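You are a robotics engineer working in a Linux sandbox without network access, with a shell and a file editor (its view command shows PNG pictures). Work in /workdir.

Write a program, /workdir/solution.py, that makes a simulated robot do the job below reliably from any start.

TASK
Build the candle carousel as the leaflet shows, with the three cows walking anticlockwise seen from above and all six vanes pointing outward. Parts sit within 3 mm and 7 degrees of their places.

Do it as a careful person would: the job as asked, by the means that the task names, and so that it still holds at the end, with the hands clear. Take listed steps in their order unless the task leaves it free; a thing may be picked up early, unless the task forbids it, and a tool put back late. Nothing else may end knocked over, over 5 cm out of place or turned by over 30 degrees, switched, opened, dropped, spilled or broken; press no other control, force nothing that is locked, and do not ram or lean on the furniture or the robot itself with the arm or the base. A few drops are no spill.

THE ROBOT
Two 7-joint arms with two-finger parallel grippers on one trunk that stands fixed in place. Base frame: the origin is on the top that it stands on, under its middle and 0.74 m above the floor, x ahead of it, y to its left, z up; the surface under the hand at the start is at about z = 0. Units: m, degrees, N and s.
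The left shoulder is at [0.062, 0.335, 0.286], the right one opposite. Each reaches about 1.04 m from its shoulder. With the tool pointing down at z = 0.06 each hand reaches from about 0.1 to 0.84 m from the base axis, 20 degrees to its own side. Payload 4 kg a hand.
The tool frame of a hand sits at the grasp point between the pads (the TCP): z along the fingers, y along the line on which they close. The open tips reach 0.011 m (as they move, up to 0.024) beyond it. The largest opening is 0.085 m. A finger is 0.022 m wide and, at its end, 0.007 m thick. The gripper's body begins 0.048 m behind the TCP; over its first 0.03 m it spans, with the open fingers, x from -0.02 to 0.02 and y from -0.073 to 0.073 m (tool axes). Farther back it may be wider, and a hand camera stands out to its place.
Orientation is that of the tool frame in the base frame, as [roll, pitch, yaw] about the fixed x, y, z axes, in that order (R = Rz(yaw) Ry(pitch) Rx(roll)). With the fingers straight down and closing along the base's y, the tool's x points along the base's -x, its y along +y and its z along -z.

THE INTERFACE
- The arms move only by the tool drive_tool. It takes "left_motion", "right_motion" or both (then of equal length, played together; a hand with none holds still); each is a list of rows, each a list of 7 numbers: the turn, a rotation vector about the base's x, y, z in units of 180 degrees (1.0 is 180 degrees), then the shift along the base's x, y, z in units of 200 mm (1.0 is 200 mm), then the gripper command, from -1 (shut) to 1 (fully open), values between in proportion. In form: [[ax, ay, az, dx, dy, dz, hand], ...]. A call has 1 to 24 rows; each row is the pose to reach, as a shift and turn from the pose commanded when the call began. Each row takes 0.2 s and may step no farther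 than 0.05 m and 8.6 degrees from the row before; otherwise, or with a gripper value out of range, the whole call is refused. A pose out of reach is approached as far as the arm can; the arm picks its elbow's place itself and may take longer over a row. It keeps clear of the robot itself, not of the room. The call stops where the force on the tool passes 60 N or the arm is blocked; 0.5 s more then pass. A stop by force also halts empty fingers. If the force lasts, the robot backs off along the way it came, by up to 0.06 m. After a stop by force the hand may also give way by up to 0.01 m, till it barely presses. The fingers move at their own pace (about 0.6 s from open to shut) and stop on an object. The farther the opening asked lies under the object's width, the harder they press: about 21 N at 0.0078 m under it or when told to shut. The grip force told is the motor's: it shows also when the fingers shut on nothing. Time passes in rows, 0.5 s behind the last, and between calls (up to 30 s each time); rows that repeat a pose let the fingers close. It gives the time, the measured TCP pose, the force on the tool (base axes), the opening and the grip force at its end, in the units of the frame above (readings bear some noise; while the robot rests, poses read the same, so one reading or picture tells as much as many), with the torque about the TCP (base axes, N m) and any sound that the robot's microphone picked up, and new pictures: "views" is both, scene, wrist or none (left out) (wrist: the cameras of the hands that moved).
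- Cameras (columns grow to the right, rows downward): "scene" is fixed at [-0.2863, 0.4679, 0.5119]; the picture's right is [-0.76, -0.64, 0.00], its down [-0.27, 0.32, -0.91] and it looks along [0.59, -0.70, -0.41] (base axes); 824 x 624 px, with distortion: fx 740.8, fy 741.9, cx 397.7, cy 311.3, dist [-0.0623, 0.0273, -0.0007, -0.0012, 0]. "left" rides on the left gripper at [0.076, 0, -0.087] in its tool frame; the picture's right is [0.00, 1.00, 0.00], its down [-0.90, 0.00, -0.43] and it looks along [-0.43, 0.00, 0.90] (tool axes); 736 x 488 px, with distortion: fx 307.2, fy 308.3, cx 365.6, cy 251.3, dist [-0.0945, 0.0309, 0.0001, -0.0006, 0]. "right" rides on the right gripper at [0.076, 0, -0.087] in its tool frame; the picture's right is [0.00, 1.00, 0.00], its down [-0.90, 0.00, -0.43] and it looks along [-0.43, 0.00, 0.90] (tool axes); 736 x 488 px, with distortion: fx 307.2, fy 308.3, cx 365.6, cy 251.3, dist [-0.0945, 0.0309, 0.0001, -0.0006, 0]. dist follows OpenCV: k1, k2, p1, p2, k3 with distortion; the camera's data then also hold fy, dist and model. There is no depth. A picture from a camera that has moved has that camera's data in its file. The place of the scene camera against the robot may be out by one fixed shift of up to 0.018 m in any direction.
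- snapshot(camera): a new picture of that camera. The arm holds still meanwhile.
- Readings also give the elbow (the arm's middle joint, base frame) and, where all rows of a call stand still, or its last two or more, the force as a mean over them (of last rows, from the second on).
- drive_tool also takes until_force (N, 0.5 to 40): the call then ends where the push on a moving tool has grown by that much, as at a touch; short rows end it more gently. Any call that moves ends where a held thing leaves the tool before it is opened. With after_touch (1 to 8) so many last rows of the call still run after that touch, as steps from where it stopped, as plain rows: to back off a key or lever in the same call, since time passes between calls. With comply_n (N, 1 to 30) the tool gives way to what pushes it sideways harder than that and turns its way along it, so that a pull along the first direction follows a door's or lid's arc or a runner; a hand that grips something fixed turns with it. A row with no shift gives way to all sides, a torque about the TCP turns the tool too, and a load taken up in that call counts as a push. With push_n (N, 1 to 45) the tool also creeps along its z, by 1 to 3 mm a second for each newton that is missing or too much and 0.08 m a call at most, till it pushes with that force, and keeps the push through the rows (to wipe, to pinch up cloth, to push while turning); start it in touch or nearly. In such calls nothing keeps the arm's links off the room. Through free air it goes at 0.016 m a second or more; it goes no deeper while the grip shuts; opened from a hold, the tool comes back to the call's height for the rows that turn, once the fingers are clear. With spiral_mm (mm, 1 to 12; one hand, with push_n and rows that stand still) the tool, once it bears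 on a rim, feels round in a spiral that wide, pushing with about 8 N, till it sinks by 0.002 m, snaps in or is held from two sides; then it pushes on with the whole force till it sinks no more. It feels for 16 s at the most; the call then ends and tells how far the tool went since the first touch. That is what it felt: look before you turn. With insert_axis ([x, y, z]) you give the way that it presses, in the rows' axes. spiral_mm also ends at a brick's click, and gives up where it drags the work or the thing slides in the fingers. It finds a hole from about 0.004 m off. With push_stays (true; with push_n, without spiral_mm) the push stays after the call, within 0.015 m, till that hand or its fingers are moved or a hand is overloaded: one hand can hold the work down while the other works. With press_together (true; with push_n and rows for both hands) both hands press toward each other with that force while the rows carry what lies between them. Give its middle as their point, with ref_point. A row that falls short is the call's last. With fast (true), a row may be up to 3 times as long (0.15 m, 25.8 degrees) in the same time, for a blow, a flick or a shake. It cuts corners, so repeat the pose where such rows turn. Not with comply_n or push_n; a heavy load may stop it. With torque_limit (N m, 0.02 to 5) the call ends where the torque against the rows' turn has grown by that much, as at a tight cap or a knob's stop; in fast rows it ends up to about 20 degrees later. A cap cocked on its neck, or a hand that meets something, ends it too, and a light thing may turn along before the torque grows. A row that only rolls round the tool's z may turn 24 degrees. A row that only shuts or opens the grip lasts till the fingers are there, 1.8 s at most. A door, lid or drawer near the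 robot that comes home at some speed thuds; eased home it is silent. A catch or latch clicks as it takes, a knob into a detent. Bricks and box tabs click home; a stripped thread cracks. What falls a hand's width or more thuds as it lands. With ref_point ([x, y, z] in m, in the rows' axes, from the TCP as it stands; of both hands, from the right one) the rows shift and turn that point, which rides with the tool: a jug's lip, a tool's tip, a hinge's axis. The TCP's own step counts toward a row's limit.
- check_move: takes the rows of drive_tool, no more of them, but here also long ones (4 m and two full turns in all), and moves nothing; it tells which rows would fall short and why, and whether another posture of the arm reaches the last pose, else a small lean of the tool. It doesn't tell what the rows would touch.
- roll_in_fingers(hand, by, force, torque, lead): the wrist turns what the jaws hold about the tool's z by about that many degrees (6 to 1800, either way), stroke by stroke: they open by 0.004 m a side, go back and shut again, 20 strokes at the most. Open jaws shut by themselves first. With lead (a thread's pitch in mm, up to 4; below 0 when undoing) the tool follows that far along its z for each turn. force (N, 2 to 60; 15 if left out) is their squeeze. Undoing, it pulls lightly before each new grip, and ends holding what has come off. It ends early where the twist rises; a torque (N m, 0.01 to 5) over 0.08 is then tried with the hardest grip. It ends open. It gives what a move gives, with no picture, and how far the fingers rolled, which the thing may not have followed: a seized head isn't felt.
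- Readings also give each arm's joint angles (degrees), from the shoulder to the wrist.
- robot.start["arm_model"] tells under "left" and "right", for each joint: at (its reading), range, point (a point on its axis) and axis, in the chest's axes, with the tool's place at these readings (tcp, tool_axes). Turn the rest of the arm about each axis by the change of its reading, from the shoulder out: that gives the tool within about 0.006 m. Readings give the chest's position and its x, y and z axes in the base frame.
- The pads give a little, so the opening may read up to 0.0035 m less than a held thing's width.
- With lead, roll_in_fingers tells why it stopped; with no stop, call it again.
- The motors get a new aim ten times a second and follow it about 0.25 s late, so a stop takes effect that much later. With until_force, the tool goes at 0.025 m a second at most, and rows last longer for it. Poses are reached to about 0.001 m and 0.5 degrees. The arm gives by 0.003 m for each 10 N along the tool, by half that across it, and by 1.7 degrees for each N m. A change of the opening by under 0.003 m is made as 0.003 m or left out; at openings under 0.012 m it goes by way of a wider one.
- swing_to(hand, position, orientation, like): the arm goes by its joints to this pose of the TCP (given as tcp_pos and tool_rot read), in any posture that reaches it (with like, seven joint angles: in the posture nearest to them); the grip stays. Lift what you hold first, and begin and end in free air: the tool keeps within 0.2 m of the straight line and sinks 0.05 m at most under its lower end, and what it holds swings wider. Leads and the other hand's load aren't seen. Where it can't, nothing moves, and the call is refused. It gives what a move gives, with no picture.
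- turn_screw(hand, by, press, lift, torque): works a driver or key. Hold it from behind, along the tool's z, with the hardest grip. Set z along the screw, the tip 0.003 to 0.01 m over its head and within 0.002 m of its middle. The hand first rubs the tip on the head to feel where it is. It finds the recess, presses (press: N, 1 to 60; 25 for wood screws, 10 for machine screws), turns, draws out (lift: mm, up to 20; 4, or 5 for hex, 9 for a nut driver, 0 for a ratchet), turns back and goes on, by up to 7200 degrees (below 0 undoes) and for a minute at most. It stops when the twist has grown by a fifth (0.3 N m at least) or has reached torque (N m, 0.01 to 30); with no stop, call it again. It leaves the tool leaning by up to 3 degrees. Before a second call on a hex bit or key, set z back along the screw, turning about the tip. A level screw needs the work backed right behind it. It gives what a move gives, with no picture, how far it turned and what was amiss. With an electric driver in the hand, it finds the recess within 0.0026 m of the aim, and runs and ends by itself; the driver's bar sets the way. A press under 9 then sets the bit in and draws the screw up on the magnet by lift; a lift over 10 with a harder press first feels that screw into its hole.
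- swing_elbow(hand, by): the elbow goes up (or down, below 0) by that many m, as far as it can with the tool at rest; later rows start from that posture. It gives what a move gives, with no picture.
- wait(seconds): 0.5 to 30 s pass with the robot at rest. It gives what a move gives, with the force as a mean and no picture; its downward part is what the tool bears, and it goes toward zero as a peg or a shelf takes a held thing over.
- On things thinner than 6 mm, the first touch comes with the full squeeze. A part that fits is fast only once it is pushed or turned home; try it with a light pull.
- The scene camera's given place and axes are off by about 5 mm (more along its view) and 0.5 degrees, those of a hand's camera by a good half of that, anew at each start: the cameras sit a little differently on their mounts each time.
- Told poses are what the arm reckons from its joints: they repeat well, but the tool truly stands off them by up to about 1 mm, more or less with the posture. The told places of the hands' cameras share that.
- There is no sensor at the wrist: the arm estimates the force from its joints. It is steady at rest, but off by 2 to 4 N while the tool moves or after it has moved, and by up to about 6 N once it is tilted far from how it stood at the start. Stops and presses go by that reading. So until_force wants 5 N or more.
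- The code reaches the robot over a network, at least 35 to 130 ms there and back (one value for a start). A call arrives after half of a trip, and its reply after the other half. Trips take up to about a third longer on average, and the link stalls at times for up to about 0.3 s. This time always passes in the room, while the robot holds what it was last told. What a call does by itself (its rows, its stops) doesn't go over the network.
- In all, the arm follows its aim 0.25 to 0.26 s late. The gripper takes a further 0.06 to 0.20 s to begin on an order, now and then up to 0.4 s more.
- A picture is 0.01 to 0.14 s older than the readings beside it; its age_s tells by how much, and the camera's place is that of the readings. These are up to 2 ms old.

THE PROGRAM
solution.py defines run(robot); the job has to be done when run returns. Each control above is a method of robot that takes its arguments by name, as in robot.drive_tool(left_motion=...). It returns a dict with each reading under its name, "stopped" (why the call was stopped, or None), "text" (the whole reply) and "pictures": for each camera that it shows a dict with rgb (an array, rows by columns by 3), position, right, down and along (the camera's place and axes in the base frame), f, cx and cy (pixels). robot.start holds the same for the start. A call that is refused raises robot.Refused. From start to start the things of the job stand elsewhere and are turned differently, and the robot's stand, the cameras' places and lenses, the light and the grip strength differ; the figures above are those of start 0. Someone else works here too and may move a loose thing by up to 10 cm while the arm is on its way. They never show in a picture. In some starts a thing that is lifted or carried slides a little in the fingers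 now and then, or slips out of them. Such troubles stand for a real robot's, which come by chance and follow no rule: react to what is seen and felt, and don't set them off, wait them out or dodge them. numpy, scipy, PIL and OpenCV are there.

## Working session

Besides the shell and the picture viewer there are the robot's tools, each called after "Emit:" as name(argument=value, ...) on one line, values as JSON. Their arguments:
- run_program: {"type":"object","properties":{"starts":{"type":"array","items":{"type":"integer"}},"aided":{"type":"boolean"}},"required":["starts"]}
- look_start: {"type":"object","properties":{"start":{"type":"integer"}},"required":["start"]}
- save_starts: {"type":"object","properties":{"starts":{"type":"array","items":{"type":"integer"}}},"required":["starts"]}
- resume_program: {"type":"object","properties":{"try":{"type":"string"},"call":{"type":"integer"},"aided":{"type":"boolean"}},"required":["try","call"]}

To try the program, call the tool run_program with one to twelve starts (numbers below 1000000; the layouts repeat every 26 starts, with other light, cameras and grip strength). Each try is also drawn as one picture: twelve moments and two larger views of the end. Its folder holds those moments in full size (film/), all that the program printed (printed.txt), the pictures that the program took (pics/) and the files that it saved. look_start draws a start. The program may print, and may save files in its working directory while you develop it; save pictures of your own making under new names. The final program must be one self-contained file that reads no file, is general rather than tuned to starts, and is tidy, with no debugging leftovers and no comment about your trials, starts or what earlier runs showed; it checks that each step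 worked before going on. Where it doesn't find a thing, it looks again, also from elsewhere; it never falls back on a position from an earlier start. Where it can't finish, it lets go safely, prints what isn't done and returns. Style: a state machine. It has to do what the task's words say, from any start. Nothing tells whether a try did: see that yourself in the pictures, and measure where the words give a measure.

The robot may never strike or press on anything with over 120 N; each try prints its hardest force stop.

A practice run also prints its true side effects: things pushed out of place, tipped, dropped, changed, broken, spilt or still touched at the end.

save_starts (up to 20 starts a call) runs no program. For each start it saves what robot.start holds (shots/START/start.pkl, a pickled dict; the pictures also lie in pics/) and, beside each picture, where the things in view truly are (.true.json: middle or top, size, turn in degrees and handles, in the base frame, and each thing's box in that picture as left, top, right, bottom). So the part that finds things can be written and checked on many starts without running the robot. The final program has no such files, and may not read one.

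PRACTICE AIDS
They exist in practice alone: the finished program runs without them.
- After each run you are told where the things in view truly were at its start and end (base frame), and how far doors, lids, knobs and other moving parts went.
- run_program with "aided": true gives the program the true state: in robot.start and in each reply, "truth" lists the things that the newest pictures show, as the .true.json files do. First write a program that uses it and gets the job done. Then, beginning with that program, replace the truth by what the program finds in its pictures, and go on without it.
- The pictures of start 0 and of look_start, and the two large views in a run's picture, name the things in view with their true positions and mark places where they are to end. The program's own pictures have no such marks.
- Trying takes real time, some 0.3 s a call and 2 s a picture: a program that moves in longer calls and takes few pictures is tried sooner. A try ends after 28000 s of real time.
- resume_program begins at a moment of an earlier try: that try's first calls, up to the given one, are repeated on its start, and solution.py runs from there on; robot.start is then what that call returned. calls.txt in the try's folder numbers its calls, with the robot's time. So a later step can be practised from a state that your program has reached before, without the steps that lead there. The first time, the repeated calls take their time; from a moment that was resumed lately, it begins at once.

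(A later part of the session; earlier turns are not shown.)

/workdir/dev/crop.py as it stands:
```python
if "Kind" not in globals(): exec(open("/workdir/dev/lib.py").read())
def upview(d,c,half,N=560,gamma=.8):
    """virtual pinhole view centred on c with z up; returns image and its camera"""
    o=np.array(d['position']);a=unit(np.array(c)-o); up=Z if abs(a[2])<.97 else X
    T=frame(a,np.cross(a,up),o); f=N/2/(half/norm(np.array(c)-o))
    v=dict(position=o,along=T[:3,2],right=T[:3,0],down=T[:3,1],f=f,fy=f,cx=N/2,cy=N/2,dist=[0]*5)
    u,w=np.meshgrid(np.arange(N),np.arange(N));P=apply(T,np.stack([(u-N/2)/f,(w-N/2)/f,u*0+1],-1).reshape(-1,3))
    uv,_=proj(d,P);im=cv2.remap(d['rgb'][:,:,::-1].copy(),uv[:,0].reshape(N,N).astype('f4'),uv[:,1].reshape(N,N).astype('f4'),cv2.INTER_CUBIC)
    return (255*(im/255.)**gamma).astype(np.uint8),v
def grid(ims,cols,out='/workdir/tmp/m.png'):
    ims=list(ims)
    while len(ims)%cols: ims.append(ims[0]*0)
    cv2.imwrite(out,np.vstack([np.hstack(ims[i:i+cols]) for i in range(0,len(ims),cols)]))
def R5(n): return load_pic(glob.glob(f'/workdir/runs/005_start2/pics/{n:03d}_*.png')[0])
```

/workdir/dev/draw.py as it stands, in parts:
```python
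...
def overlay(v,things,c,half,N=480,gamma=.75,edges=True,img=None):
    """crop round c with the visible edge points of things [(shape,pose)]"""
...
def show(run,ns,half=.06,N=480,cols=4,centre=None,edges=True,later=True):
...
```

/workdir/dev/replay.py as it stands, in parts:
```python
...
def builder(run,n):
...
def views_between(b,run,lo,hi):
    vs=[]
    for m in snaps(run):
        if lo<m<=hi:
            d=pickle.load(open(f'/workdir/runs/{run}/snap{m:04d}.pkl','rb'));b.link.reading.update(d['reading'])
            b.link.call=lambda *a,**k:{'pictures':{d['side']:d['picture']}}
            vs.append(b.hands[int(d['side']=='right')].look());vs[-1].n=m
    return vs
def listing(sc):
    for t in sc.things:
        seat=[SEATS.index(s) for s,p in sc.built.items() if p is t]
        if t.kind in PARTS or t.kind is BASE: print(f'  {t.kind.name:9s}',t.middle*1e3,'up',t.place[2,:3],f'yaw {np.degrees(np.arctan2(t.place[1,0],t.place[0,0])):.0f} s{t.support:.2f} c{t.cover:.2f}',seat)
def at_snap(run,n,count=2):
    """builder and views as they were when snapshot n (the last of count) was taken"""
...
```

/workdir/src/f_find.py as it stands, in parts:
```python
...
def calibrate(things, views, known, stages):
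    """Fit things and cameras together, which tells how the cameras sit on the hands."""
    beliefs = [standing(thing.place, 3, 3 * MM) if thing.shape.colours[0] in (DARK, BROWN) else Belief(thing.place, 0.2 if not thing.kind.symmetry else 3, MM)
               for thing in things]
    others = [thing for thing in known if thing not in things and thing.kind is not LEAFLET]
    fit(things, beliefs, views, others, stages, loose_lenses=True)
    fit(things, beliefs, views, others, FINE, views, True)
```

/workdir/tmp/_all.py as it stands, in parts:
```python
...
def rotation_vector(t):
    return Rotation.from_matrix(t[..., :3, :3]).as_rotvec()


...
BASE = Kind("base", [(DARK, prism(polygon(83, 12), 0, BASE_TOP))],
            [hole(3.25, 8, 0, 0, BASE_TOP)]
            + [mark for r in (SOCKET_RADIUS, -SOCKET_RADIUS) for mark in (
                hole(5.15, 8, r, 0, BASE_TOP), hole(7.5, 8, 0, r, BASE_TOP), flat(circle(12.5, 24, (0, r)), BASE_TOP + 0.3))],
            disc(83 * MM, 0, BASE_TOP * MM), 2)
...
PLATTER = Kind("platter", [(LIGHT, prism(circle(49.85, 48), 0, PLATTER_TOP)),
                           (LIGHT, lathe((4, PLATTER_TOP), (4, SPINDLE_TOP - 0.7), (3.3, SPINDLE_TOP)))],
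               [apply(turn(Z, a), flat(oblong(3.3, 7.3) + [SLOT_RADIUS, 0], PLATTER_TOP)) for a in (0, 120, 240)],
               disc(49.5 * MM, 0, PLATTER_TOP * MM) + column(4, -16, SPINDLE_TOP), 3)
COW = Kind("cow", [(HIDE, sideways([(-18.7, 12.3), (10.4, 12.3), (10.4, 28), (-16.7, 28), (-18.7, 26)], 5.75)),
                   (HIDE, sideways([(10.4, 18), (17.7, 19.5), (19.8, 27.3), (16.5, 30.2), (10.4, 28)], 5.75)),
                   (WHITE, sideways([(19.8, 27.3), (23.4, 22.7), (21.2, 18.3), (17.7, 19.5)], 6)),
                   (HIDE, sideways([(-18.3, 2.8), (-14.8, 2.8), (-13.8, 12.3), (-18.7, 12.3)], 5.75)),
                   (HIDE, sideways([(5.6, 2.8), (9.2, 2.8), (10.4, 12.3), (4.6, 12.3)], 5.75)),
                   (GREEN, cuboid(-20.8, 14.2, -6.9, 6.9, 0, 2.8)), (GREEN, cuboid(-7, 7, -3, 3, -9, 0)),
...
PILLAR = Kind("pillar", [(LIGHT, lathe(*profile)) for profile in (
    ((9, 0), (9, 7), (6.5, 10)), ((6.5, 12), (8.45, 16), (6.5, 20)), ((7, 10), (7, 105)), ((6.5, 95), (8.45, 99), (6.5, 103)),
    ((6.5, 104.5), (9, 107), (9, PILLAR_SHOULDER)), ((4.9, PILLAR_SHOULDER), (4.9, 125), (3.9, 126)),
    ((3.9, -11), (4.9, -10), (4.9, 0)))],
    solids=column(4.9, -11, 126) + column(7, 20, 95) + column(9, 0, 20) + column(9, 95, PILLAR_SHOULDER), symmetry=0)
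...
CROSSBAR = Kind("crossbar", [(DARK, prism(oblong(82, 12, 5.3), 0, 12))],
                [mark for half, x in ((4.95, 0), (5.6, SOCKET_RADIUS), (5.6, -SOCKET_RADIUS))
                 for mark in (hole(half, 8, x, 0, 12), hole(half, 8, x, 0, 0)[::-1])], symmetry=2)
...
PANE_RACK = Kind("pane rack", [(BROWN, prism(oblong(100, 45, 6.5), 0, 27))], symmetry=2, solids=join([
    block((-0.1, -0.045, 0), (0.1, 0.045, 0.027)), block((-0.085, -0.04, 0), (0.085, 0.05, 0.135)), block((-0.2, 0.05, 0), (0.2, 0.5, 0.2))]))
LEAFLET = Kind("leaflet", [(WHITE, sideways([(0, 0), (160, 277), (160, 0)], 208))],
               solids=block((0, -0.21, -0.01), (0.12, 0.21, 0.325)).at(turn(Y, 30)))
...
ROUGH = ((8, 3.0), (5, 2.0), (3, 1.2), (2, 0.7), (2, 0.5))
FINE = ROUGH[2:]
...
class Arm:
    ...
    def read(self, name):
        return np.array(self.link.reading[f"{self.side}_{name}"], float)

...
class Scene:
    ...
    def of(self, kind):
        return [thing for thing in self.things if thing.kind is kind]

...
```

```bash
cd /workdir && export OPENBLAS_NUM_THREADS=1 && sed -n 84,104p runs/028_start235/log.txt | cut -c1-180; echo; sed -n 196,216p runs/028_start235/log.txt | cut -c1-200; echo; sed -n 277,304p runs/028_start235/log.txt | cut -c1-200; cat dev/tl.py | head -30
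```

```text
[290 542s 969r] RELEASE 
[294 545s 975r]   measure 2 cow (-0.1 -0.3 0.4 / -0.4 -0.3 -0.3) s0.72/c0.46 parent (0.3 0.1 0.3 / -0.0 -0.0 0.4) s0.88 | off (0.0 -0.1 0.1 / -0.0 -0.3 -0.4)
[294 545s 975r] CHOOSE 
[294 545s 983r] PICK left cow at [ 338.79 -182.99   13.01] up[-0.32 -0.7   0.64] cost 6.11 w42 o48 z[ 0.    0.5  -0.87] x[ 0.   -0.87 -0.5 ] tip[ 2.35 -7.54 17.17]
[300 567s 999r]   sight cow (-0.5 -2.5 1.1 / 0.5 -0.1 -0.3) s0.83/c0.85 s0.59/c0.44
[304 574s 1004r] EXAMINE 
[305 574s 1005r]   measure 1 cow (-0.6 -0.1 -0.1 / -0.7 0.1 0.6) s0.77/c0.75
[305 574s 1005r] CARRY seat 2 cost 1.12 w42 o48 z[ 0.01  0.51 -0.86] x[-0.01 -0.86 -0.51] tip[ 2.89 -7.86 17.25]
[307 582s 1013r]   REFUSED swing_to {'hand': 'left', 'position': [0.5366330583682861, -0.25165411108018587, 0.655321838742667], 'like': [35.09478414923818, 23.10082071945417, -3.50
[317 609s 1045r]   measure 2 cow (1.5 -0.5 0.5 / 0.3 -0.3 -1.0) s0.76/c0.28 parent (-0.0 -0.1 -0.3 / -0.2 0.1 -0.1) s0.89 | off (1.4 -0.3 29.7 / 0.0 0.0 -0.8)
[318 612s 1047r] INSERT 
[320 612s 1053r]   measure 2 cow (-0.5 -0.4 0.3 / 0.1 0.3 0.1) s0.76/c0.18 parent (0.2 0.3 -0.1 / -0.0 0.0 -0.2) s0.88 | off (0.7 -0.2 17.1 / 0.1 0.3 0.4)
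[323 614s 1057r]    fine 2 cow (0.4 -0.2 -0.4 / -0.3 -0.3 -0.6) s0.76/c0.00 parent (-0.1 -0.1 0.0 / 0.0 -0.0 0.3) s0.86 | off (-1.1 0.0 13.0 / -0.2 -0.0 -1.1)
[326 616s 1061r]    fine 2 cow (-0.0 -0.0 0.2 / 0.2 0.1 0.2) s0.75/c0.00 parent (-0.0 0.0 0.2 / 0.1 -0.0 -0.1) s0.88 | off (-0.2 0.2 12.9 / 0.1 -0.0 0.2)
[335 624s 1069r] TROUBLE the cow slipped in the left hand
[335 624s 1069r] RECOVER 
[336 625s 1071r]   STOPPED drive_tool stopped in row 1 (left hand): the held thing left the tool; the commanded pose is now the measured one  
[337 626s 1072r] SURVEY 
[390 757s 1198r] CHOOSE 
[390 757s 1251r] PICK right pillar at [ 437.63 -271.23   80.6 ] up[ 0. -0.  1.] cost 0.82 w18 o32 z[ 0.  0. -1.] x[ 0.26 -0.97  0.  ] tip[ 0.  0. 95.]
[396 798s 1280r]   sight pillar (-0.3 1.6 -0.2 / -0.1 0.5 -0.8) s0.79/c0.79

[766 1480s 2249r] EXAMINE 
[767 1480s 2250r]   measure 1 vane (-0.1 -1.3 0.0 / 0.0 -0.8 0.6) s0.85/c0.95
[767 1480s 2250r] LAY_DOWN 
[771 1491s 2266r]   measure 1 vane (-0.9 -0.2 -0.8 / -1.7 0.5 -0.2) s0.82/c0.76
[781 1501s 2279r]   sight vane (0.8 11.3 -1.3 / 14.2 0.9 -5.3) s0.86/c0.92 s0.57/c0.25 s0.63/c0.40
[781 1501s 2279r] CHOOSE 
[781 1501s 2289r] PICK left crossbar at [440.1  230.87   5.33] up[ 0.   -0.02  1.  ] cost 1.81 w24 o38 z[ 0.  0. -1.] x[1. 0. 0.] tip[0.  0.  5.5]
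[786 1512s 2300r]   sight crossbar (-0.1 -0.2 -0.4 / 2.0 0.6 -0.1) s0.83/c0.76
[790 1519s 2306r] EXAMINE 
[791 1519s 2307r]   measure 1 crossbar (-0.3 -0.3 0.4 / -0.4 -0.2 0.1) s0.83/c0.49
[791 1519s 2307r] CARRY seat 8 cost 0.72 w24 o38 z[-0.    0.01 -1.  ] x[ 1. -0. -0.] tip[0.11 0.67 5.36]
[799 1534s 2332r]   measure 2 crossbar (-0.5 0.7 0.7 / -1.4 -0.0 -0.2) s0.87/c0.29 parent (0.2 0.2 -0.4 / -0.4 0.2 -0.1) s0.65 | off (-0.8 -1.7 53.6 / -0.9 -0.1 -0.1)
[800 1536s 2334r] INSERT 
[802 1536s 2337r]   measure 2 crossbar (0.3 0.4 0.3 / 2.0 -0.1 0.1) s0.88/c0.23 parent (0.1 0.2 0.2 / -0.2 0.1 0.1) s0.67 | off (0.7 -3.7 40.7 / 2.1 -0.2 -0.2)
[805 1537s 2343r]    fine 2 crossbar (0.0 -0.1 -0.2 / -0.5 0.1 -0.1) s0.70/c0.00 parent (-0.1 0.0 -0.4 / -0.1 -0.1 -0.1) s0.70 | off (0.8 -6.7 38.3 / -0.1 0.3 -0.1) s0.78/c0.28
[808 1540s 2349r]    fine 2 crossbar (-0.0 0.1 -0.3 / 0.2 0.0 0.0) s0.76/c0.00 parent (-0.2 0.1 -0.2 / -0.3 -0.0 0.2) s0.66 | off (-0.6 -9.0 38.1 / 0.3 0.3 0.2) s0.78/c0.28
[811 1543s 2357r]    fine 2 crossbar (-0.0 -0.2 0.3 / 0.0 -0.0 -0.0) s0.82/c0.00 parent (0.2 -0.1 0.1 / -0.4 0.1 0.1) s0.66 | off (-0.2 -7.0 36.6 / 0.1 -0.3 -0.4) s0.78/c0.21
[814 1546s 2364r]    fine 2 crossbar (-0.2 0.4 0.1 / 0.6 -0.1 -0.0) s0.87/c0.00 parent (-0.2 0.1 0.2 / -0.1 0.0 0.1) s0.70 | off (1.0 -9.6 36.7 / 0.8 -0.4 -0.0) s0.79/c0.19
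[817 1548s 2370r]    fine 2 crossbar (0.1 -0.4 -0.0 / -0.8 -0.0 0.0) s0.66/c0.00 parent (0.1 -0.3 -0.2 / 0.3 0.0 -0.1) s0.70 | off (0.7 -10.6 37.5 / -1.0 0.2 0.2) s0.79/c0.19
[823 1555s 2379r]   ENTER crossbar 0 [0. 0. 0.] rim (0.4 -11.2 37.2 / -1.1 0.2 0.2)
[825 1555s 2387r]   measure 2 crossbar (-0.0 0.2 -0.1 / 0.1 -0.0 0.0) s0.84/c0.23 parent (-0.0 0.3 -0.0 / -0.4 -0.2 0.3) s0.64 | off (0.9 -12.5 37.1 / -0.5 0.4 -0.1) s0.87/c0.35+0.71+0.75 s0.77/c0.16 

[1029 1760s 2891r] TROUBLE the crossbar does not go in
[1029 1760s 2891r] RECOVER 
[1031 1762s 2893r] EXAMINE 
[1032 1762s 2895r]   measure 1 crossbar (-0.5 0.3 -0.2 / -1.1 0.0 -0.0) s0.82/c0.34
[1032 1762s 2912r] PASS_ON cost 7.51 w24 o38 z[1. 0. 0.] x[-0.  0.  1.] tip[-19.5   0.    6. ]
[1040 1784s 2939r]   measure 2 crossbar (-0.1 -0.8 0.0 / 1.1 -0.2 -0.0) s0.80/c0.60
[1043 1788s 2946r]   measure 2 crossbar (2.7 1.5 -0.1 / -0.2 0.1 -0.2) s0.79/c0.46
[1047 1795s 2954r] EXAMINE 
[1048 1795s 2956r]   measure 1 crossbar (1.9 0.9 -1.3 / -0.5 -0.5 -0.4) s0.79/c0.00
[1048 1795s 2968r] PASS_ON cost 4.18 w24 o38 z[ 0.  0. -1.] x[1. 0. 0.] tip[20.   0.   2.5]
[1052 1800s 2980r]   measure 2 crossbar (-0.3 -0.6 -0.2 / 0.4 -0.1 -0.2) s0.69/c0.21
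[1055 1804s 2987r]   measure 2 crossbar (0.2 -1.0 -1.2 / 0.3 0.0 -0.2) s0.64/c0.22
[1059 1811s 2996r] EXAMINE 
[1060 1811s 2998r]   measure 1 crossbar (-5.0 -0.8 2.5 / -1.4 0.5 0.5) s0.76/c0.53
[1060 1811s 2999r] CARRY seat 8 cost 0.92 w24 o38 z[ 0.01  0.02 -1.  ] x[ 1.   -0.    0.01] tip[24.94  0.5   0.02]
[1070 1833s 3036r]   measure 2 crossbar (0.6 1.0 0.7 / 1.3 -0.3 -0.2) s0.77/c0.25 parent (-0.5 -0.2 -0.1 / 0.1 0.2 -0.1) s0.64 | off (0.7 -11.0 53.6 / 1.3 -0.6 0.0)
[1071 1836s 3039r] INSERT 
[1073 1836s 3047r]   measure 2 crossbar (-0.1 0.3 0.5 / 0.0 -0.0 -0.0) s0.81/c0.24 parent (-0.0 -0.0 0.1 / 1.1 -0.1 -0.3) s0.83 | off (-3.2 -7.1 41.3 / -1.0 -0.1 0.2)
[1076 1839s 3053r]    fine 2 crossbar (-0.2 -0.2 0.0 / 0.1 -0.0 -0.0) s0.86/c0.00 parent (-0.0 0.1 -0.1 / 0.3 0.0 -0.1) s0.84 | off (-0.3 -1.3 36.3 / -0.5 -0.1 0.3)
[1079 1841s 3056r]    fine 2 crossbar (0.1 0.1 -0.7 / 0.0 0.0 -0.0) s0.85/c0.22 parent (-0.0 0.0 -0.1 / 0.1 -0.1 -0.0) s0.84 | off (0.3 0.2 36.6 / -0.2 0.3 -0.2) s0.85/c0.22+0.84+0.90
[1086 1847s 3064r]   ENTER crossbar 0 [0. 0. 0.] IN (0.1 -0.0 27.9 / -0.2 0.3 -0.2)
[1088 1847s 3067r]   measure 2 crossbar (-0.3 -0.0 0.6 / 0.1 0.0 0.0) s0.84/c0.25 parent (-0.2 -0.2 0.4 / 0.1 0.0 0.0) s0.82 | off (0.0 0.4 28.2 / -0.1 0.4 -0.2)
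[1091 1850s 3072r]    fine 2 crossbar (0.0 0.0 -0.4 / -0.0 -0.1 -0.1) s0.86/c0.00 parent (0.1 0.1 -0.1 / 0.1 0.0 -0.1) s0.82 | off (0.4 0.3 15.0 / 0.2 -0.1 -0.1)
[1094 1852s 3075r]    fine 2 crossbar (-0.1 -0.0 0.1 / 0.0 -0.0 0.0) s0.86/c0.00 parent (0.0 0.0 0.0 / 0.0 -0.0 0.0) s0.83 | off (0.2 0.3 15.2 / 0.2 -0.1 -0.2)
[1097 1853s 3079r]    fine 2 crossbar (0.1 -0.1 -0.1 / -0.0 0.0 -0.0) s0.87/c0.00 parent (-0.0 -0.0 0.0 / 0.0 0.1 0.0) s0.84 | off (0.1 0.2 15.2 / 0.2 -0.1 -0.2)
[1100 1855s 3084r]    fine 2 crossbar (-0.0 0.1 0.0 / -0.0 -0.0 0.0) s0.86/c0.00 parent (-0.0 0.0 0.0 / 0.0 -0.0 -0.0) s0.84 | off (0.2 0.3 15.1 / 0.2 -0.1 -0.2)
[1103 1857s 3088r]    fine 2 crossbar (0.1 0.2 -0.0 / 0.1 0.0 -0.0) s0.85/c0.00 parent (0.1 0.1 -0.1 / -0.0 -0.1 -0.0) s0.81 | off (0.0 0.2 15.1 / 0.2 -0.0 0.3)
[1118 1869s 3109r]   ENTER crossbar 1 [0. 0. 0.] IN (0.2 0.8 0.0 / 0.3 -0.1 0.3)
# timeline of a final-build run: python3 dev/tl.py RUN t0 t1 ; sheet: python3 dev/tl.py RUN pics n n n
import json,glob,sys,numpy as np,cv2
run=sys.argv[1];T={int(l.split()[0]):float(l.split()[1]) for l in open(f'/workdir/runs/{run}/calls.txt')}
P={int(f.split('/')[-1].split('_')[0]):f for f in glob.glob(f'/workdir/runs/{run}/pics/*.json') if 'true' not in f}
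if sys.argv[2]=='pics':
    ims=[]
    for n in map(int,sys.argv[3:]):
        im=cv2.imread(P[n][:-4]+'png');im=(255*(im/255)**.7).astype('u1');cv2.putText(im,f"{n} {P[n].split('_')[-1][:-5]}",(5,22),0,.8,(0,255,255),2);ims.append(im)
    c=2 if len(ims)<=4 else 3;ims+=[ims[0]*0]*(-len(ims)%c)
    im=np.vstack([np.hstack(ims[k:k+c]) for k in range(0,len(ims),c)]);s=min(1,1650/im.shape[1]);cv2.imwrite('/workdir/tmp/m.png',cv2.resize(im,None,fx=s,fy=s,interpolation=cv2.INTER_AREA))
else:
    out=[];sv=None
    for n in sorted(P):
        t=T.get(n,T.get(n-1,0))
        if float(sys.argv[2])<=t<=float(sys.argv[3]):
            d=json.load(open(P[n]));p=np.array(d['position'])
            if abs(p[2]-.35)<.004:
                if not sv: sv=[n,n,t];out.append(sv)
                sv[1]=n
            else:
                sv=None;out.append(f"{n}{P[n].split('_')[-1][0]}@{t:.0f}({p[0]*100:.0f},{p[1]*100:.0f},{p[2]*100:.0f})")
    print(' '.join(o if isinstance(o,str) else f'\n[SURVEY {o[0]}-{o[1]} @{o[2]:.0f}]\n' for o in out))
```

```bash
cd /workdir && export OPENBLAS_NUM_THREADS=1 && ls runs/028_start235/pics | grep -E "^(80[1-9]|2[0-9]{3}|12[3-5][0-9])_.*png" | tr '\n' ' ' | cut -c1-900; cat dev/draw.py; cat > tmp/q2.py <<'E'
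exec(open('/workdir/dev/replay.py').read())
run='028_start235'
b,vs=at_snap(run,808)
listing(b.scene)
sc=b.scene
ims=[overlay(v,[t for t in sc.things if t.kind in (PLATTER,COW,CROSSBAR,PILLAR,BASE)]) for v in vs]
grid(ims)
E
sed -n 22,50p dev/replay.py
```

```text
1230_right.png 1233_right.png 1235_right.png 1238_right.png 1243_right.png 1245_right.png 1248_right.png 1254_left.png 1256_left.png 2001_left.png 2012_left.png 2019_right.png 2024_right.png 2027_right.png 2039_right.png 2042_right.png 2047_right.png 2050_right.png 2062_right.png 2065_right.png 2070_right.png 2078_right.png 2079_left.png 2081_left.png 2082_right.png 2087_left.png 2097_left.png 2098_right.png 2100_left.png 2101_right.png 2103_left.png 2104_right.png 2106_left.png 2107_right.png 2109_left.png 2110_right.png 2112_left.png 2113_right.png 2119_left.png 2120_right.png 2122_left.png 2123_right.png 2125_left.png 2126_right.png 2128_left.png 2129_right.png 2131_left.png 2132_right.png 2138_left.png 2139_right.png 2141_left.png 2142_right.png 2148_left.png 2149_right.png 2151_left.png 2152_right.png 2154_left.png 2155_right.png 2157_left.png 2158_right.png 2160_left.png 2161_right
exec(open('/workdir/dev/crop.py').read())
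_L={}
def mkview(d,side=None,width=.085,lens=None):
    if lens is None:
        k=(round(d['f'],3),round(d['cx'],3),side); lens=_L.setdefault(k,None) or Lens(d); _L[k]=lens
    tool=pic_pose(d)@inverse(CAMERA)
    return View(lens,d,finger_solids(width).grown(.003).at(tool))
def overlay(v,things,c,half,N=480,gamma=.75,edges=True,img=None):
    """crop round c with the visible edge points of things [(shape,pose)]"""
    (u,),(z,)=v.project(np.array([c])); r=half*v.lens.focal/max(z,.03); k=N/2/r
    M=np.array([[k,0,N/2-k*u[0]],[0,k,N/2-k*u[1]]]); im=cv2.warpAffine((v.rgb if img is None else img)[:,:,::-1],M,(N,N),flags=cv2.INTER_CUBIC)
    im=(255*(im/255.)**gamma).astype(np.uint8)
    for i,(s,T) in enumerate(things if edges else []):
        e=Edges(v,s,T,things[:i]+things[i+1:],2,1.5); t,w=e.match(np.zeros(len(e.points)),.6)
        for p,ww in zip(e.pixels,w):
            q=np.rint(8*(M[:,:2]@p+M[:,2])).astype(int); cv2.circle(im,tuple(q.tolist()),8,(0,255,0) if ww>.5 else (255,80,255),-1,cv2.LINE_AA,3)
    return im
def calls(run):
    f=open(f'/workdir/runs/{run}/calls.pkl','rb');o=[]
    while True:
        try:o.append(pickle.load(f))
        except EOFError:return o
def snap(run,n):
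    """view, things, data of a saved snapshot"""
    d=pickle.load(open(f'/workdir/runs/{run}/snap{n:04d}.pkl','rb'));st=d['state'];i=int(d['side']=='right')
    class R: start=dict(load_start(0),**d['reading'])
    b=Builder(R);K={k.name:k for k in list(globals().values()) if isinstance(k,Kind)}
    b.scene.things=[Thing(K[n],T) for n,T in st['things']];h=b.hands[i];h.lens.offset,h.lens.table_tone=st['lens'][i],st['tones'][i]
    b.link.call=lambda *a,**k:{'pictures':{d['side']:d['picture']}}
    return h.look(),b.scene.things,d
def snaps(run): return [int(f[-8:-4]) for f in sorted(glob.glob(f'/workdir/runs/{run}/snap*.pkl'))]
def show(run,ns,half=.06,N=480,cols=4,centre=None,edges=True,later=True):
    ims=[];al=snaps(run)
    for n in ns:
        v,th,d=snap(run,n);held=[h['part'] for h in d['state']['hands'] if h['part'] is not None]
        tool=v.told@inverse(CAMERA);c=centre if centre is not None else th[held[0]].middle if held else min((t.middle for t in th if t.kind in PARTS),key=lambda m:norm(m-apply(tool,.06*Z)))
        img=v.rgb.copy();m=v.range<v.project(c)[1]+.005;img[m]=(img[m]*.75+[0,0,50]).astype('u1')
        im=overlay(v,[(t.shape,t.place) for t in th if norm(t.middle-c)<.13 and t.kind is not LEAFLET],c,half,N,edges=edges,img=img);cv2.putText(im,f"{n} {d['side']}",(5,18),0,.6,(0,255,255),2);ims.append(im)
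    grid(ims,min(cols,len(ims)))
def listing(sc):
    for t in sc.things:
        seat=[SEATS.index(s) for s,p in sc.built.items() if p is t]
        if t.kind in PARTS or t.kind is BASE: print(f'  {t.kind.name:9s}',t.middle*1e3,'up',t.place[2,:3],f'yaw {np.degrees(np.arctan2(t.place[1,0],t.place[0,0])):.0f} s{t.support:.2f} c{t.cover:.2f}',seat)
def at_snap(run,n,count=2):
    """builder and views as they were when snapshot n (the last of count) was taken"""
    d=pickle.load(open(f'/workdir/runs/{run}/snap{n:04d}.pkl','rb'))
    class R: start=dict(load_start(0),**d['reading'])
    b=_B[0]=Builder(R);restore(b,d['state']);vs=[]
    for m in range(n-count+1,n+1):
        s=pickle.load(open(f'/workdir/runs/{run}/snap{m:04d}.pkl','rb'));h=b.hands[int(s['side']=='right')]
        l=Lens(s['picture']);l.offset,l.table_tone=h.lens.offset,h.lens.table_tone;h.lens=l
        b.link.call=lambda *a,**k:{'pictures':{s['side']:s['picture']}};vs.append(h.look());vs[-1].age=s['picture'].get('age_s')
    return b,vs
```

```bash
cd /workdir && export OPENBLAS_NUM_THREADS=1 && cat > tmp/q2.py <<'E'
exec(open('/workdir/dev/replay.py').read())
run='028_start235'
b,vs=at_snap(run,802)
listing(b.scene)
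show(run,[801,802,807,808,1072,1073],half=.11,N=520,cols=3,centre=b.scene.of(PLATTER)[0].middle)
E
timeout 300 python3 tmp/q2.py
```

```text
  base      [279.19 -75.61   9.21] up [ 0. -0.  1.] yaw -90 s0.00 c0.00 []
  platter   [277.33 -75.72  95.25] up [-0.01  0.01  1.  ] yaw -145 s0.00 c0.00 [0]
  pillar    [279.06  -7.13  77.01] up [-0.  0.  1.] yaw -0 s0.00 c0.00 [5]
  pillar    [ 279.54 -144.5    75.81] up [-0.   -0.01 -1.  ] yaw 121 s0.00 c0.00 [4]
  hub       [146.9   42.73  12.13] up [0.01 0.01 1.  ] yaw 46 s0.00 c0.00 []
  candle    [348.31 -75.97  38.27] up [ 0. -0.  1.] yaw -60 s0.00 c0.00 [6]
  crossbar  [276.67 -75.96 179.67] up [ 0.   -0.01  1.  ] yaw -90 s0.00 c0.00 []
  cow       [275.03 -45.05  44.3 ] up [-0.01  0.    1.  ] yaw -176 s0.00 c0.00 [3]
  cow       [253.31 -93.73  44.32] up [0.01 0.01 1.  ] yaw -55 s0.00 c0.00 [1]
  vane      [ 445.   -110.44   27.57] up [-0.   -0.03  1.  ] yaw 0 s0.00 c0.00 []
  vane      [340.75 102.68   6.9 ] up [-0.12 -0.74  0.66] yaw -93 s0.00 c0.00 []
  vane      [ 202.29 -256.54    9.91] up [ 0.09 -0.96  0.26] yaw 91 s0.00 c0.00 []
  vane      [ 119.89 -157.87    9.51] up [ 0.09 -0.96  0.25] yaw -64 s0.00 c0.00 []
  vane      [444.64 -47.55  27.74] up [-0.01 -0.06  1.  ] yaw 0 s0.00 c0.00 []
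  vane      [160.34 182.21   8.98] up [ 0.09 -0.96  0.27] yaw 86 s0.00 c0.00 []
  cow       [306.52 -87.5   44.87] up [ 0.03 -0.01  1.  ] yaw 64 s0.00 c0.00 [2]
  candle    [210.22 -75.61  38.32] up [-0.    0.01  1.  ] yaw 60 s0.00 c0.00 [7]
```

View /workdir/tmp/m.png

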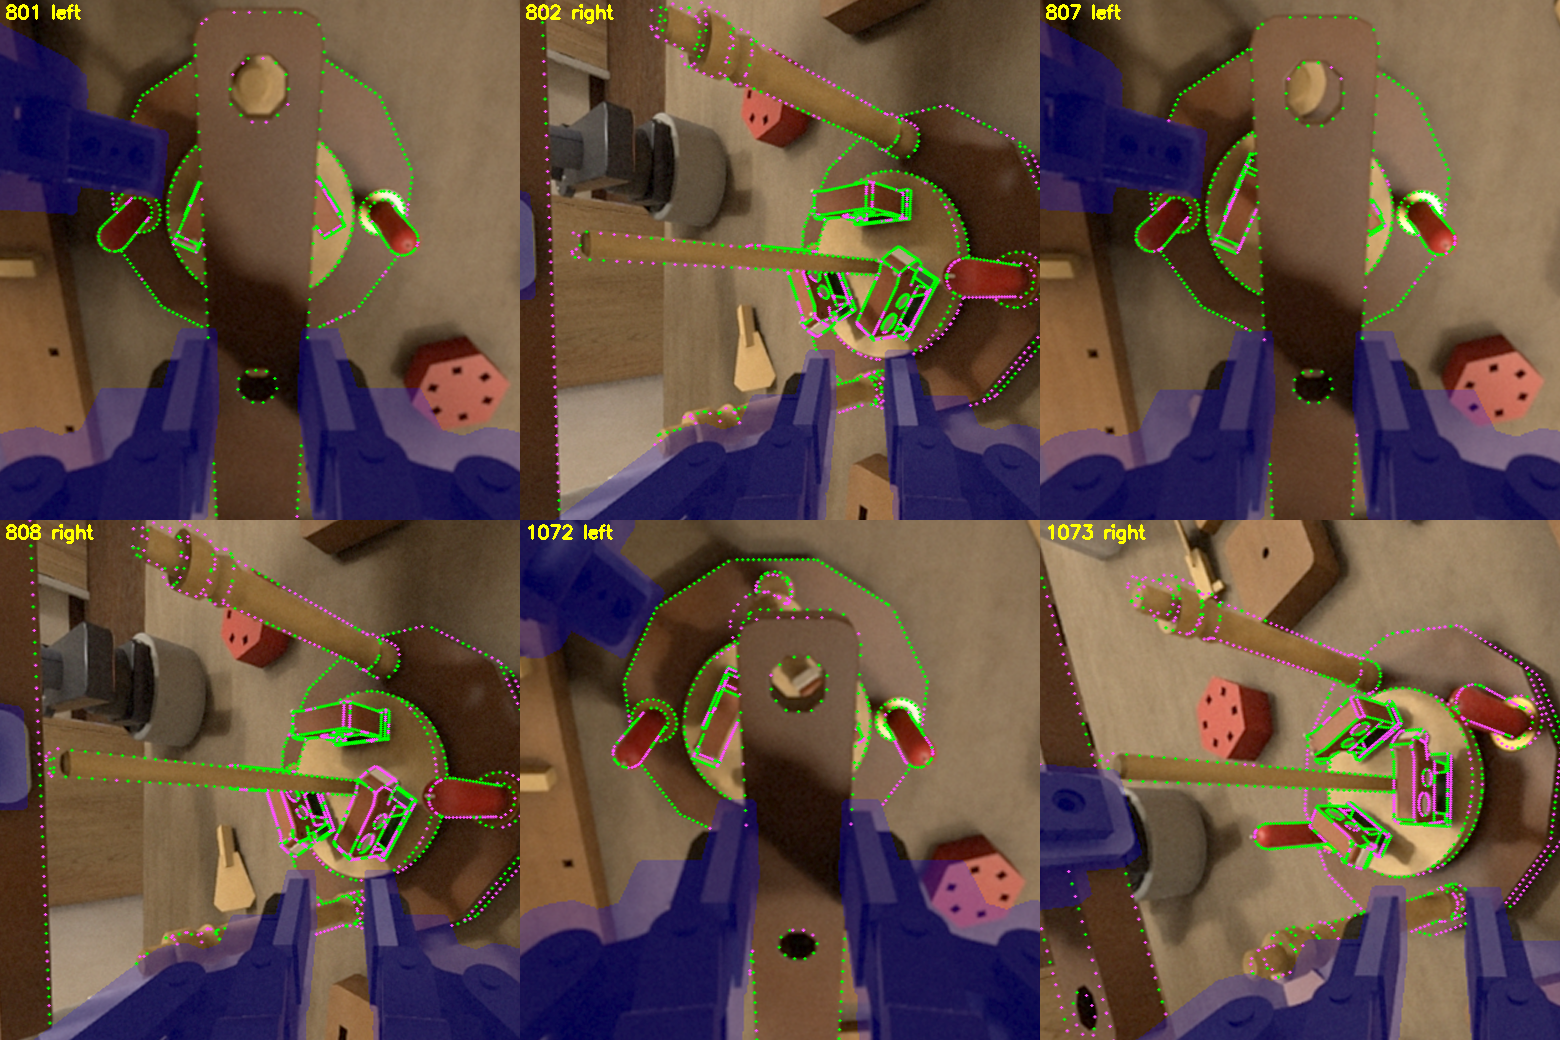

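```bash
cd /workdir && cat src/e_vision.py; grep -n "CALIBRATION" src/*.py | head
```

```text
# ------------------------------------------------------------------ pictures and edges

CANVAS = (792, 536)
CENTRE = np.array(CANVAS) / 2
GAMMA, FAR = 1.9, 2.0
REDNESS = np.array([[1], [-1.35], [0]], "f4")  # blind to highlights and to shadows on the work top
AROUND = unit(np.array(list(itertools.product((-2, -0.5, 0.5, 2), repeat=3))))


class Lens:
    """One hand camera: how to straighten its pictures, and how far off its told place it sits."""

    def __init__(self, picture):
        self.focal = float(picture["f"])
        given = np.array([[picture["f"], 0, picture["cx"]], [0, picture["fy"], picture["cy"]], [0, 0, 1.0]])
        wanted = np.array([[self.focal, 0, CENTRE[0]], [0, self.focal, CENTRE[1]], [0, 0, 1.0]])
        self.maps = cv2.initUndistortRectifyMap(given, np.array(picture["dist"], float), None, wanted, CANVAS, cv2.CV_32FC1)
        height, width = picture["rgb"].shape[:2]
        self.covered = (np.abs(self.maps[0] - width / 2) < width / 2 - 3) & (np.abs(self.maps[1] - height / 2) < height / 2 - 3)
        self.offset = np.eye(4)
        self.table_tone = np.zeros(3)


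class View:
    """A straightened picture with the place it was taken from and the robot parts that block it."""

    def __init__(self, lens, picture, blocking):
        self.lens = lens
        self.rgb = cv2.remap(np.ascontiguousarray(picture["rgb"]), *lens.maps, cv2.INTER_CUBIC, borderMode=cv2.BORDER_REPLICATE)
        self.told = frame(picture["along"], np.array(picture["right"], float), picture["position"])
        self.offset, self.tone_index = np.eye(4), None
        self.range = lens.covered * np.float32(2 * FAR)
        for solid in zip(blocking.poses, blocking.halves, blocking.radii):
            self.block_out(*solid)

    def block_out(self, place, half, radius):
        """Note how far each pixel sees before it meets a rounded box."""
        outline = np.zeros(self.range.shape, np.uint8)
        self.paint(outline, apply(place, np.sign(AROUND) * half + 1.06 * radius * AROUND), 1)
        rows, columns = np.nonzero(outline)
        camera = inverse(place) @ self.pose
        rays = camera[:3, :2] @ (np.array([columns, rows]) - CENTRE[:, None]) / self.lens.focal + camera[:3, 2:3]
        met = ((-np.sign(rays) * (half + radius)[:, None] - camera[:3, 3:]) / rays).max(0)
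        self.range[rows, columns] = np.minimum(self.range[rows, columns], met)

    @property
    def pose(self):
        return self.told @ self.lens.offset @ self.offset

    def project(self, points):
        """Pixels and depths of points in the base frame."""
        seen = apply(inverse(self.pose), points)
        depth = np.maximum(seen[..., 2:], 1e-3)
        return seen[..., :2] * (self.lens.focal / depth) + CENTRE, seen[..., 2]

    def paint(self, image, points, value):
        """Fill the outline of a convex body."""
        pixels, depth = self.project(points)
        if (depth > 0.01).any():
            outline = cv2.convexHull(np.rint(8 * np.clip(pixels[depth > 0.01], -3000, 3000)).astype(np.int32))
            cv2.fillConvexPoly(image, outline, value, shift=3)

    def faces(self, thing):
        """Whether some of a thing may be in the picture."""
        pixel, depth = self.project(apply(thing.place, thing.shape.middle))
        return depth > 0.04 and (np.abs(pixel - CENTRE) < CENTRE + thing.shape.radius * self.lens.focal / depth).all()

    def sees(self, pixels, depth=FAR):
        return sample(self.range, pixels, cv2.INTER_NEAREST) > depth


def sample(image, pixels, how=cv2.INTER_LINEAR):
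    """The picture's values at pixels of any array shape; zero outside it."""
    count = pixels[..., 0].size
    rows = np.zeros((-(-count // 256) or 1, 256, 2), "f4")
    rows.reshape(-1, 2)[:count] = pixels.reshape(-1, 2)
    return cv2.remap(image, rows, None, how).reshape(-1, *image.shape[2:])[:count].reshape(pixels.shape[:-1] + image.shape[2:])


class Edges:
    """Points on a thing's visible edges in one view, and the steps in brightness found across them."""

    def __init__(self, view, shape, place, others, reach, spacing=3.0):
        eye = view.pose[:3, 3]
        own_eye = apply(inverse(place), eye)
        pixel = norm(own_eye - shape.middle) / view.lens.focal
        edge, share = shape.outline(own_eye, pixel * max(spacing, shape.radius / pixel / 30))
        a, b = shape.points[shape.edges[edge]].transpose(1, 0, 2)
        points = a + share[:, None] * (b - a)
        pixels, depth = view.project(apply(place, points))
        keep = np.flatnonzero(view.sees(pixels, depth) & (depth > 0.03))
        keep = keep[~shape.hulls.hide(points[keep], own_eye, -0.05 * MM)]
        for other_shape, other_place in others:
            to_other = inverse(other_place) @ place
            middle = apply(inverse(to_other), other_shape.middle) - own_eye
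            sight = points[keep] - own_eye
            share_of_way = np.clip(sight @ middle / (sight * sight).sum(1), 0, 1)
            near = np.flatnonzero(norm(sight * share_of_way[:, None] - middle) < other_shape.radius)
            if len(near):
                hidden = other_shape.hulls.hide(apply(to_other, points[keep[near]] + 1.5 * MM * unit(-sight[near])),
                                                apply(to_other, own_eye), 0.3 * MM)
                keep = np.delete(keep, near[hidden])
        self.edge, self.share, self.points, self.pixels = edge[keep], share[keep], points[keep], pixels[keep]
        along = unit(view.project(apply(place, self.points + MM * unit(b - a)[keep]))[0] - self.pixels)
        self.normals = along[:, ::-1] * [1, -1]
        self.find_steps(view, along, depth[keep], reach, REDNESS if shape.glossy and reach > 3 else np.eye(3, dtype="f4"))
        to_camera = inverse(view.pose) @ place
        seen = apply(to_camera, self.points)
        pull = np.column_stack([self.normals, -(self.normals * seen[:, :2]).sum(1) / seen[:, 2]]) * view.lens.focal / seen[:, 2:]
        self.by_camera = -np.hstack([np.cross(seen, pull), pull])
        pull = pull @ to_camera[:3, :3]
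        self.by_thing = np.hstack([np.cross(self.points, pull), pull])

    def find_steps(self, view, along, depth, reach, channels):
        steps = np.arange(-reach - 2, reach + 2.1, 0.5)
        pixels = (self.pixels[:, None, None] + steps[:, None, None] * self.normals[:, None, None]
                  + np.array([-1.3, 0, 1.3])[:, None] * along[:, None, None])
        profile = sample(view.rgb, pixels).mean(2, dtype="f4") ** GAMMA
        size = norm((profile[:, 4:] + profile[:, 3:-1] - profile[:, 1:-3] - profile[:, :-4]) @ channels) / 3
        before, peak, after = size[:, :-2], size[:, 1:-1], size[:, 2:]
        brightness = (profile[:, 3:-3].mean(2) + 30) ** (1 / GAMMA)
        contrast = peak / (GAMMA * brightness ** (GAMMA - 1)) / (1.6 + 0.02 * brightness)
        free = view.sees(pixels[:, 3:-3, 1], depth[:, None])
        self.strengths = ((peak > before) & (peak >= after) & free) * contrast ** 3 / (1 + contrast ** 3)
        self.offsets = steps[3:-3] + 0.25 * (before - after) / np.minimum(before + after - 2 * peak, -1e-6)

    def match(self, moved, blur):
        """Where the points are drawn to, and how firmly, if they have moved by so many pixels."""
        weights = self.strengths * np.exp(-0.5 * np.minimum(((self.offsets - moved[:, None]) / blur) ** 2, 50))
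        total = weights.sum(1) + 1e-9
        return (weights * self.offsets).sum(1) / total, total / (total + 0.25)


class Belief:
    """How far a thing may be from a place: degrees about and metres along the given axes."""

    def __init__(self, place, turns, shifts, axes=None):
        self.place, self.axes = place, shift(place[:3, 3]) if axes is None else axes
        self.spread = np.r_[np.radians(turns) * np.ones(3), np.multiply(shifts, np.ones(3))]
        t = inverse(self.axes) @ place
        carry = np.block([[t[:3, :3], np.zeros((3, 3))], [np.cross(np.eye(3), t[:3, 3]) @ t[:3, :3], t[:3, :3]]])
        self.whiten = carry / self.spread[:, None]

    def miss(self, places):
        t = inverse(self.axes) @ places @ inverse(self.place) @ self.axes
        return np.concatenate([rotation_vector(t), t[..., :3, 3]], -1) / self.spread

    def varied(self, places, spread, random):
        """The places, each moved at random along the axes as they ride with it."""
        axes = inverse(self.place) @ self.axes
        moves = twists(random.normal(size=(len(places), 6)) * np.minimum(spread, self.spread))
        level_axes = places @ axes
        level_axes[:, :3, :3] = self.axes[:3, :3]
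        return level_axes @ moves @ np.linalg.inv(level_axes) @ places


POSTURE_ERROR = Belief(np.eye(4), 0.1, 0.6 * MM)
MOUNT_ERROR = Belief(np.eye(4), 0.4, 3 * MM)
ROUGH = ((8, 3.0), (5, 2.0), (3, 1.2), (2, 0.7), (2, 0.5))
FINE = ROUGH[2:]


def fit(things, beliefs, views, others=(), stages=FINE, loose_views=(), loose_lenses=False):
    """Move the things till their edges lie on those in the pictures. A thing's support is the share of
    its edges that found one; the least of them is returned."""
    for view in loose_views:
        view.offset = np.eye(4)
    lenses = list(dict.fromkeys(view.lens for view in views)) if loose_lenses else []
    cameras = list(loose_views) + lenses
    slots = {owner: slice(6 * i, 6 * i + 6) for i, owner in enumerate(list(things) + cameras)}
    for reach, blur in stages:
        base, lean = np.zeros((6 * len(slots),) * 2), np.zeros(6 * len(slots))
        priors = [(thing, belief, thing.place) for thing, belief in zip(things, beliefs)]
        priors += [(camera, MOUNT_ERROR if camera in lenses else POSTURE_ERROR, camera.offset) for camera in cameras]
        for owner, belief, place in priors:
            base[slots[owner], slots[owner]] = belief.whiten.T @ belief.whiten
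            lean[slots[owner]] = -belief.whiten.T @ belief.miss(place)
        found = []
        for thing, view in itertools.product(things, views):
            if view.faces(thing):
                edges = Edges(view, thing.shape, thing.place, [(t.shape, t.place) for t in (*things, *others) if t is not thing], reach)
                owners = [thing] + [camera for camera in (view, view.lens) if camera in slots]
                found.append((thing, edges, np.r_[tuple(slots[owner] for owner in owners)],
                              np.hstack([edges.by_thing] + [edges.by_camera] * (len(owners) - 1))))
        step = np.zeros(len(lean))
        for _ in range(4):
            normal, side = base.copy(), lean.copy()
            for _, edges, index, jacobian in found:
                wanted, weight = edges.match(jacobian @ step[index], blur)
                weighted = jacobian.T * (weight / (0.25 + blur ** 2))
                normal[np.ix_(index, index)] += weighted @ jacobian
                side[index] += weighted @ wanted
            step = np.linalg.solve(normal, side)
        for thing in things:
            thing.place = thing.place @ twist(step[slots[thing]])
        for camera in cameras:
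            camera.offset = camera.offset @ twist(step[slots[camera]])
    for thing in things:
        weights = np.concatenate([edges.match(jacobian @ step[index], 0.5)[1] for t, edges, index, jacobian in found if t is thing] + [[]])
        thing.support = weights.sum() / 0.8 / (len(weights) + 8)
    return min(thing.support for thing in things)
src/f_find.py:223:CALIBRATION = ((16, 7), (12, 5), (8, 4), (6, 3), (4, 2))
src/i_scene.py:138:        for stages in (CALIBRATION, CALIBRATION[1:]):
```

```bash
cd /workdir && sed -n 218,232p src/f_find.py; grep -n "def track" -A22 src/f_colour.py; cat > tmp/q3.py <<'E'
exec(open('/workdir/dev/replay.py').read())
def off(l): return np.r_[l.offset[:3,3]*1e3,np.degrees(rotation_vector(l.offset))].round(2)
for run in sys.argv[1:]:
    n=sorted(int(f[-8:-4]) for f in glob.glob(f'/workdir/runs/{run}/state*.pkl'))[1]
    b=builder(run,n);vs=views_between(b,run,0,n);sc=b.scene
    print(run,n,len(vs),off(b.hands[0].lens),off(b.hands[1].lens))
    for t in sc.things: t.support=1
    things=[t for t in sc.things if t.kind not in (PANE_RACK,LEAFLET)]
    for k in range(4):
        t0=time.time();calibrate(things,vs,sc.things,ROUGH if k==0 else FINE)
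        print('   ',off(b.hands[0].lens),off(b.hands[1].lens),np.mean([t.support for t in things]).round(3),round(time.time()-t0,1))
E
export OPENBLAS_NUM_THREADS=1; timeout 550 python3 tmp/q3.py 027_start235 028_start235
```

```text
        if convincing(best):
            return best
    return best


CALIBRATION = ((16, 7), (12, 5), (8, 4), (6, 3), (4, 2))


def calibrate(things, views, known, stages):
    """Fit things and cameras together, which tells how the cameras sit on the hands."""
    beliefs = [standing(thing.place, 3, 3 * MM) if thing.shape.colours[0] in (DARK, BROWN) else Belief(thing.place, 0.2 if not thing.kind.symmetry else 3, MM)
               for thing in things]
    others = [thing for thing in known if thing not in things and thing.kind is not LEAFLET]
    fit(things, beliefs, views, others, stages, loose_lenses=True)
    fit(things, beliefs, views, others, FINE, views, True)
187:def track(things, beliefs, views, known, loose_views=()):
188-    """Follow a part, and the things beside it, from their believed places. Edges that run side by side
189-    can hold a fit at a wrong place, so the part starts from several."""
190-    kind, belief, options = things[0].kind, beliefs[0], []
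191-    judge = Judge(kind.shape, belief, views, [*known, *things[1:]])
192-    scattered = belief.varied(np.tile(belief.place, (8, 1, 1)), 9, np.random.default_rng(0))
193-    for start in (belief.place, *search(kind, belief, judge, 600), *scattered):
194-        trial = [Thing(kind, start)] + [Thing(thing.kind, thing.place) for thing in things[1:]]
195-        fit(trial, beliefs, views, known, ROUGH if start is belief.place else ROUGH[1:], loose_views)
196-        judge.rate(trial[0])
197-        surprise = math.log(1 + (belief.miss(trial[0].place) ** 2).sum() / 4)
198-        options.append((np.mean([t.support for t in trial[1:]] + [0]) / 2 + trial[0].support + 0.2 * trial[0].cover - 0.04 * surprise, trial))
199-        if trial[0].support > 0.85:
200-            break
201-    for thing, best in zip(things, max(options, key=lambda option: option[0])[1]):
202-        thing.place, thing.support, thing.cover = best.place, best.support, best.cover
027_start235 51 16 [-0.55  3.33  3.74 -0.12 -0.1   0.02] [ 2.54  0.17 -6.83 -0.16 -0.37 -0.23]
    [-0.59  3.36  4.08 -0.1  -0.1   0.03] [ 2.55  0.12 -6.76 -0.17 -0.37 -0.22] 0.799 4.5
    [-0.58  3.34  4.07 -0.1  -0.1   0.03] [ 2.55  0.14 -6.73 -0.17 -0.37 -0.22] 0.8 3.2
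    [-0.59  3.34  4.05 -0.1  -0.1   0.03] [ 2.56  0.13 -6.73 -0.17 -0.37 -0.22] 0.801 3.1
    [-0.59  3.33  4.05 -0.1  -0.11  0.04] [ 2.55  0.13 -6.71 -0.17 -0.37 -0.21] 0.8 3.1
028_start235 51 16 [-0.58  2.85  4.68 -0.16 -0.1   0.01] [ 0.64  0.25 -3.7  -0.04 -0.08 -0.09]
    [-0.65  3.19  4.83 -0.11 -0.11  0.05] [ 2.51 -0.08 -5.96 -0.17 -0.37 -0.21] 0.792 4.4
    [-0.64  3.29  4.78 -0.1  -0.1   0.04] [ 2.51 -0.06 -6.05 -0.17 -0.37 -0.21] 0.793 3.2
    [-0.64  3.31  4.75 -0.1  -0.1   0.04] [ 2.52 -0.03 -6.08 -0.17 -0.37 -0.21] 0.794 3.2
    [-0.65  3.31  4.73 -0.1  -0.1   0.04] [ 2.51 -0.05 -6.09 -0.17 -0.37 -0.21] 0.794 3.1
```

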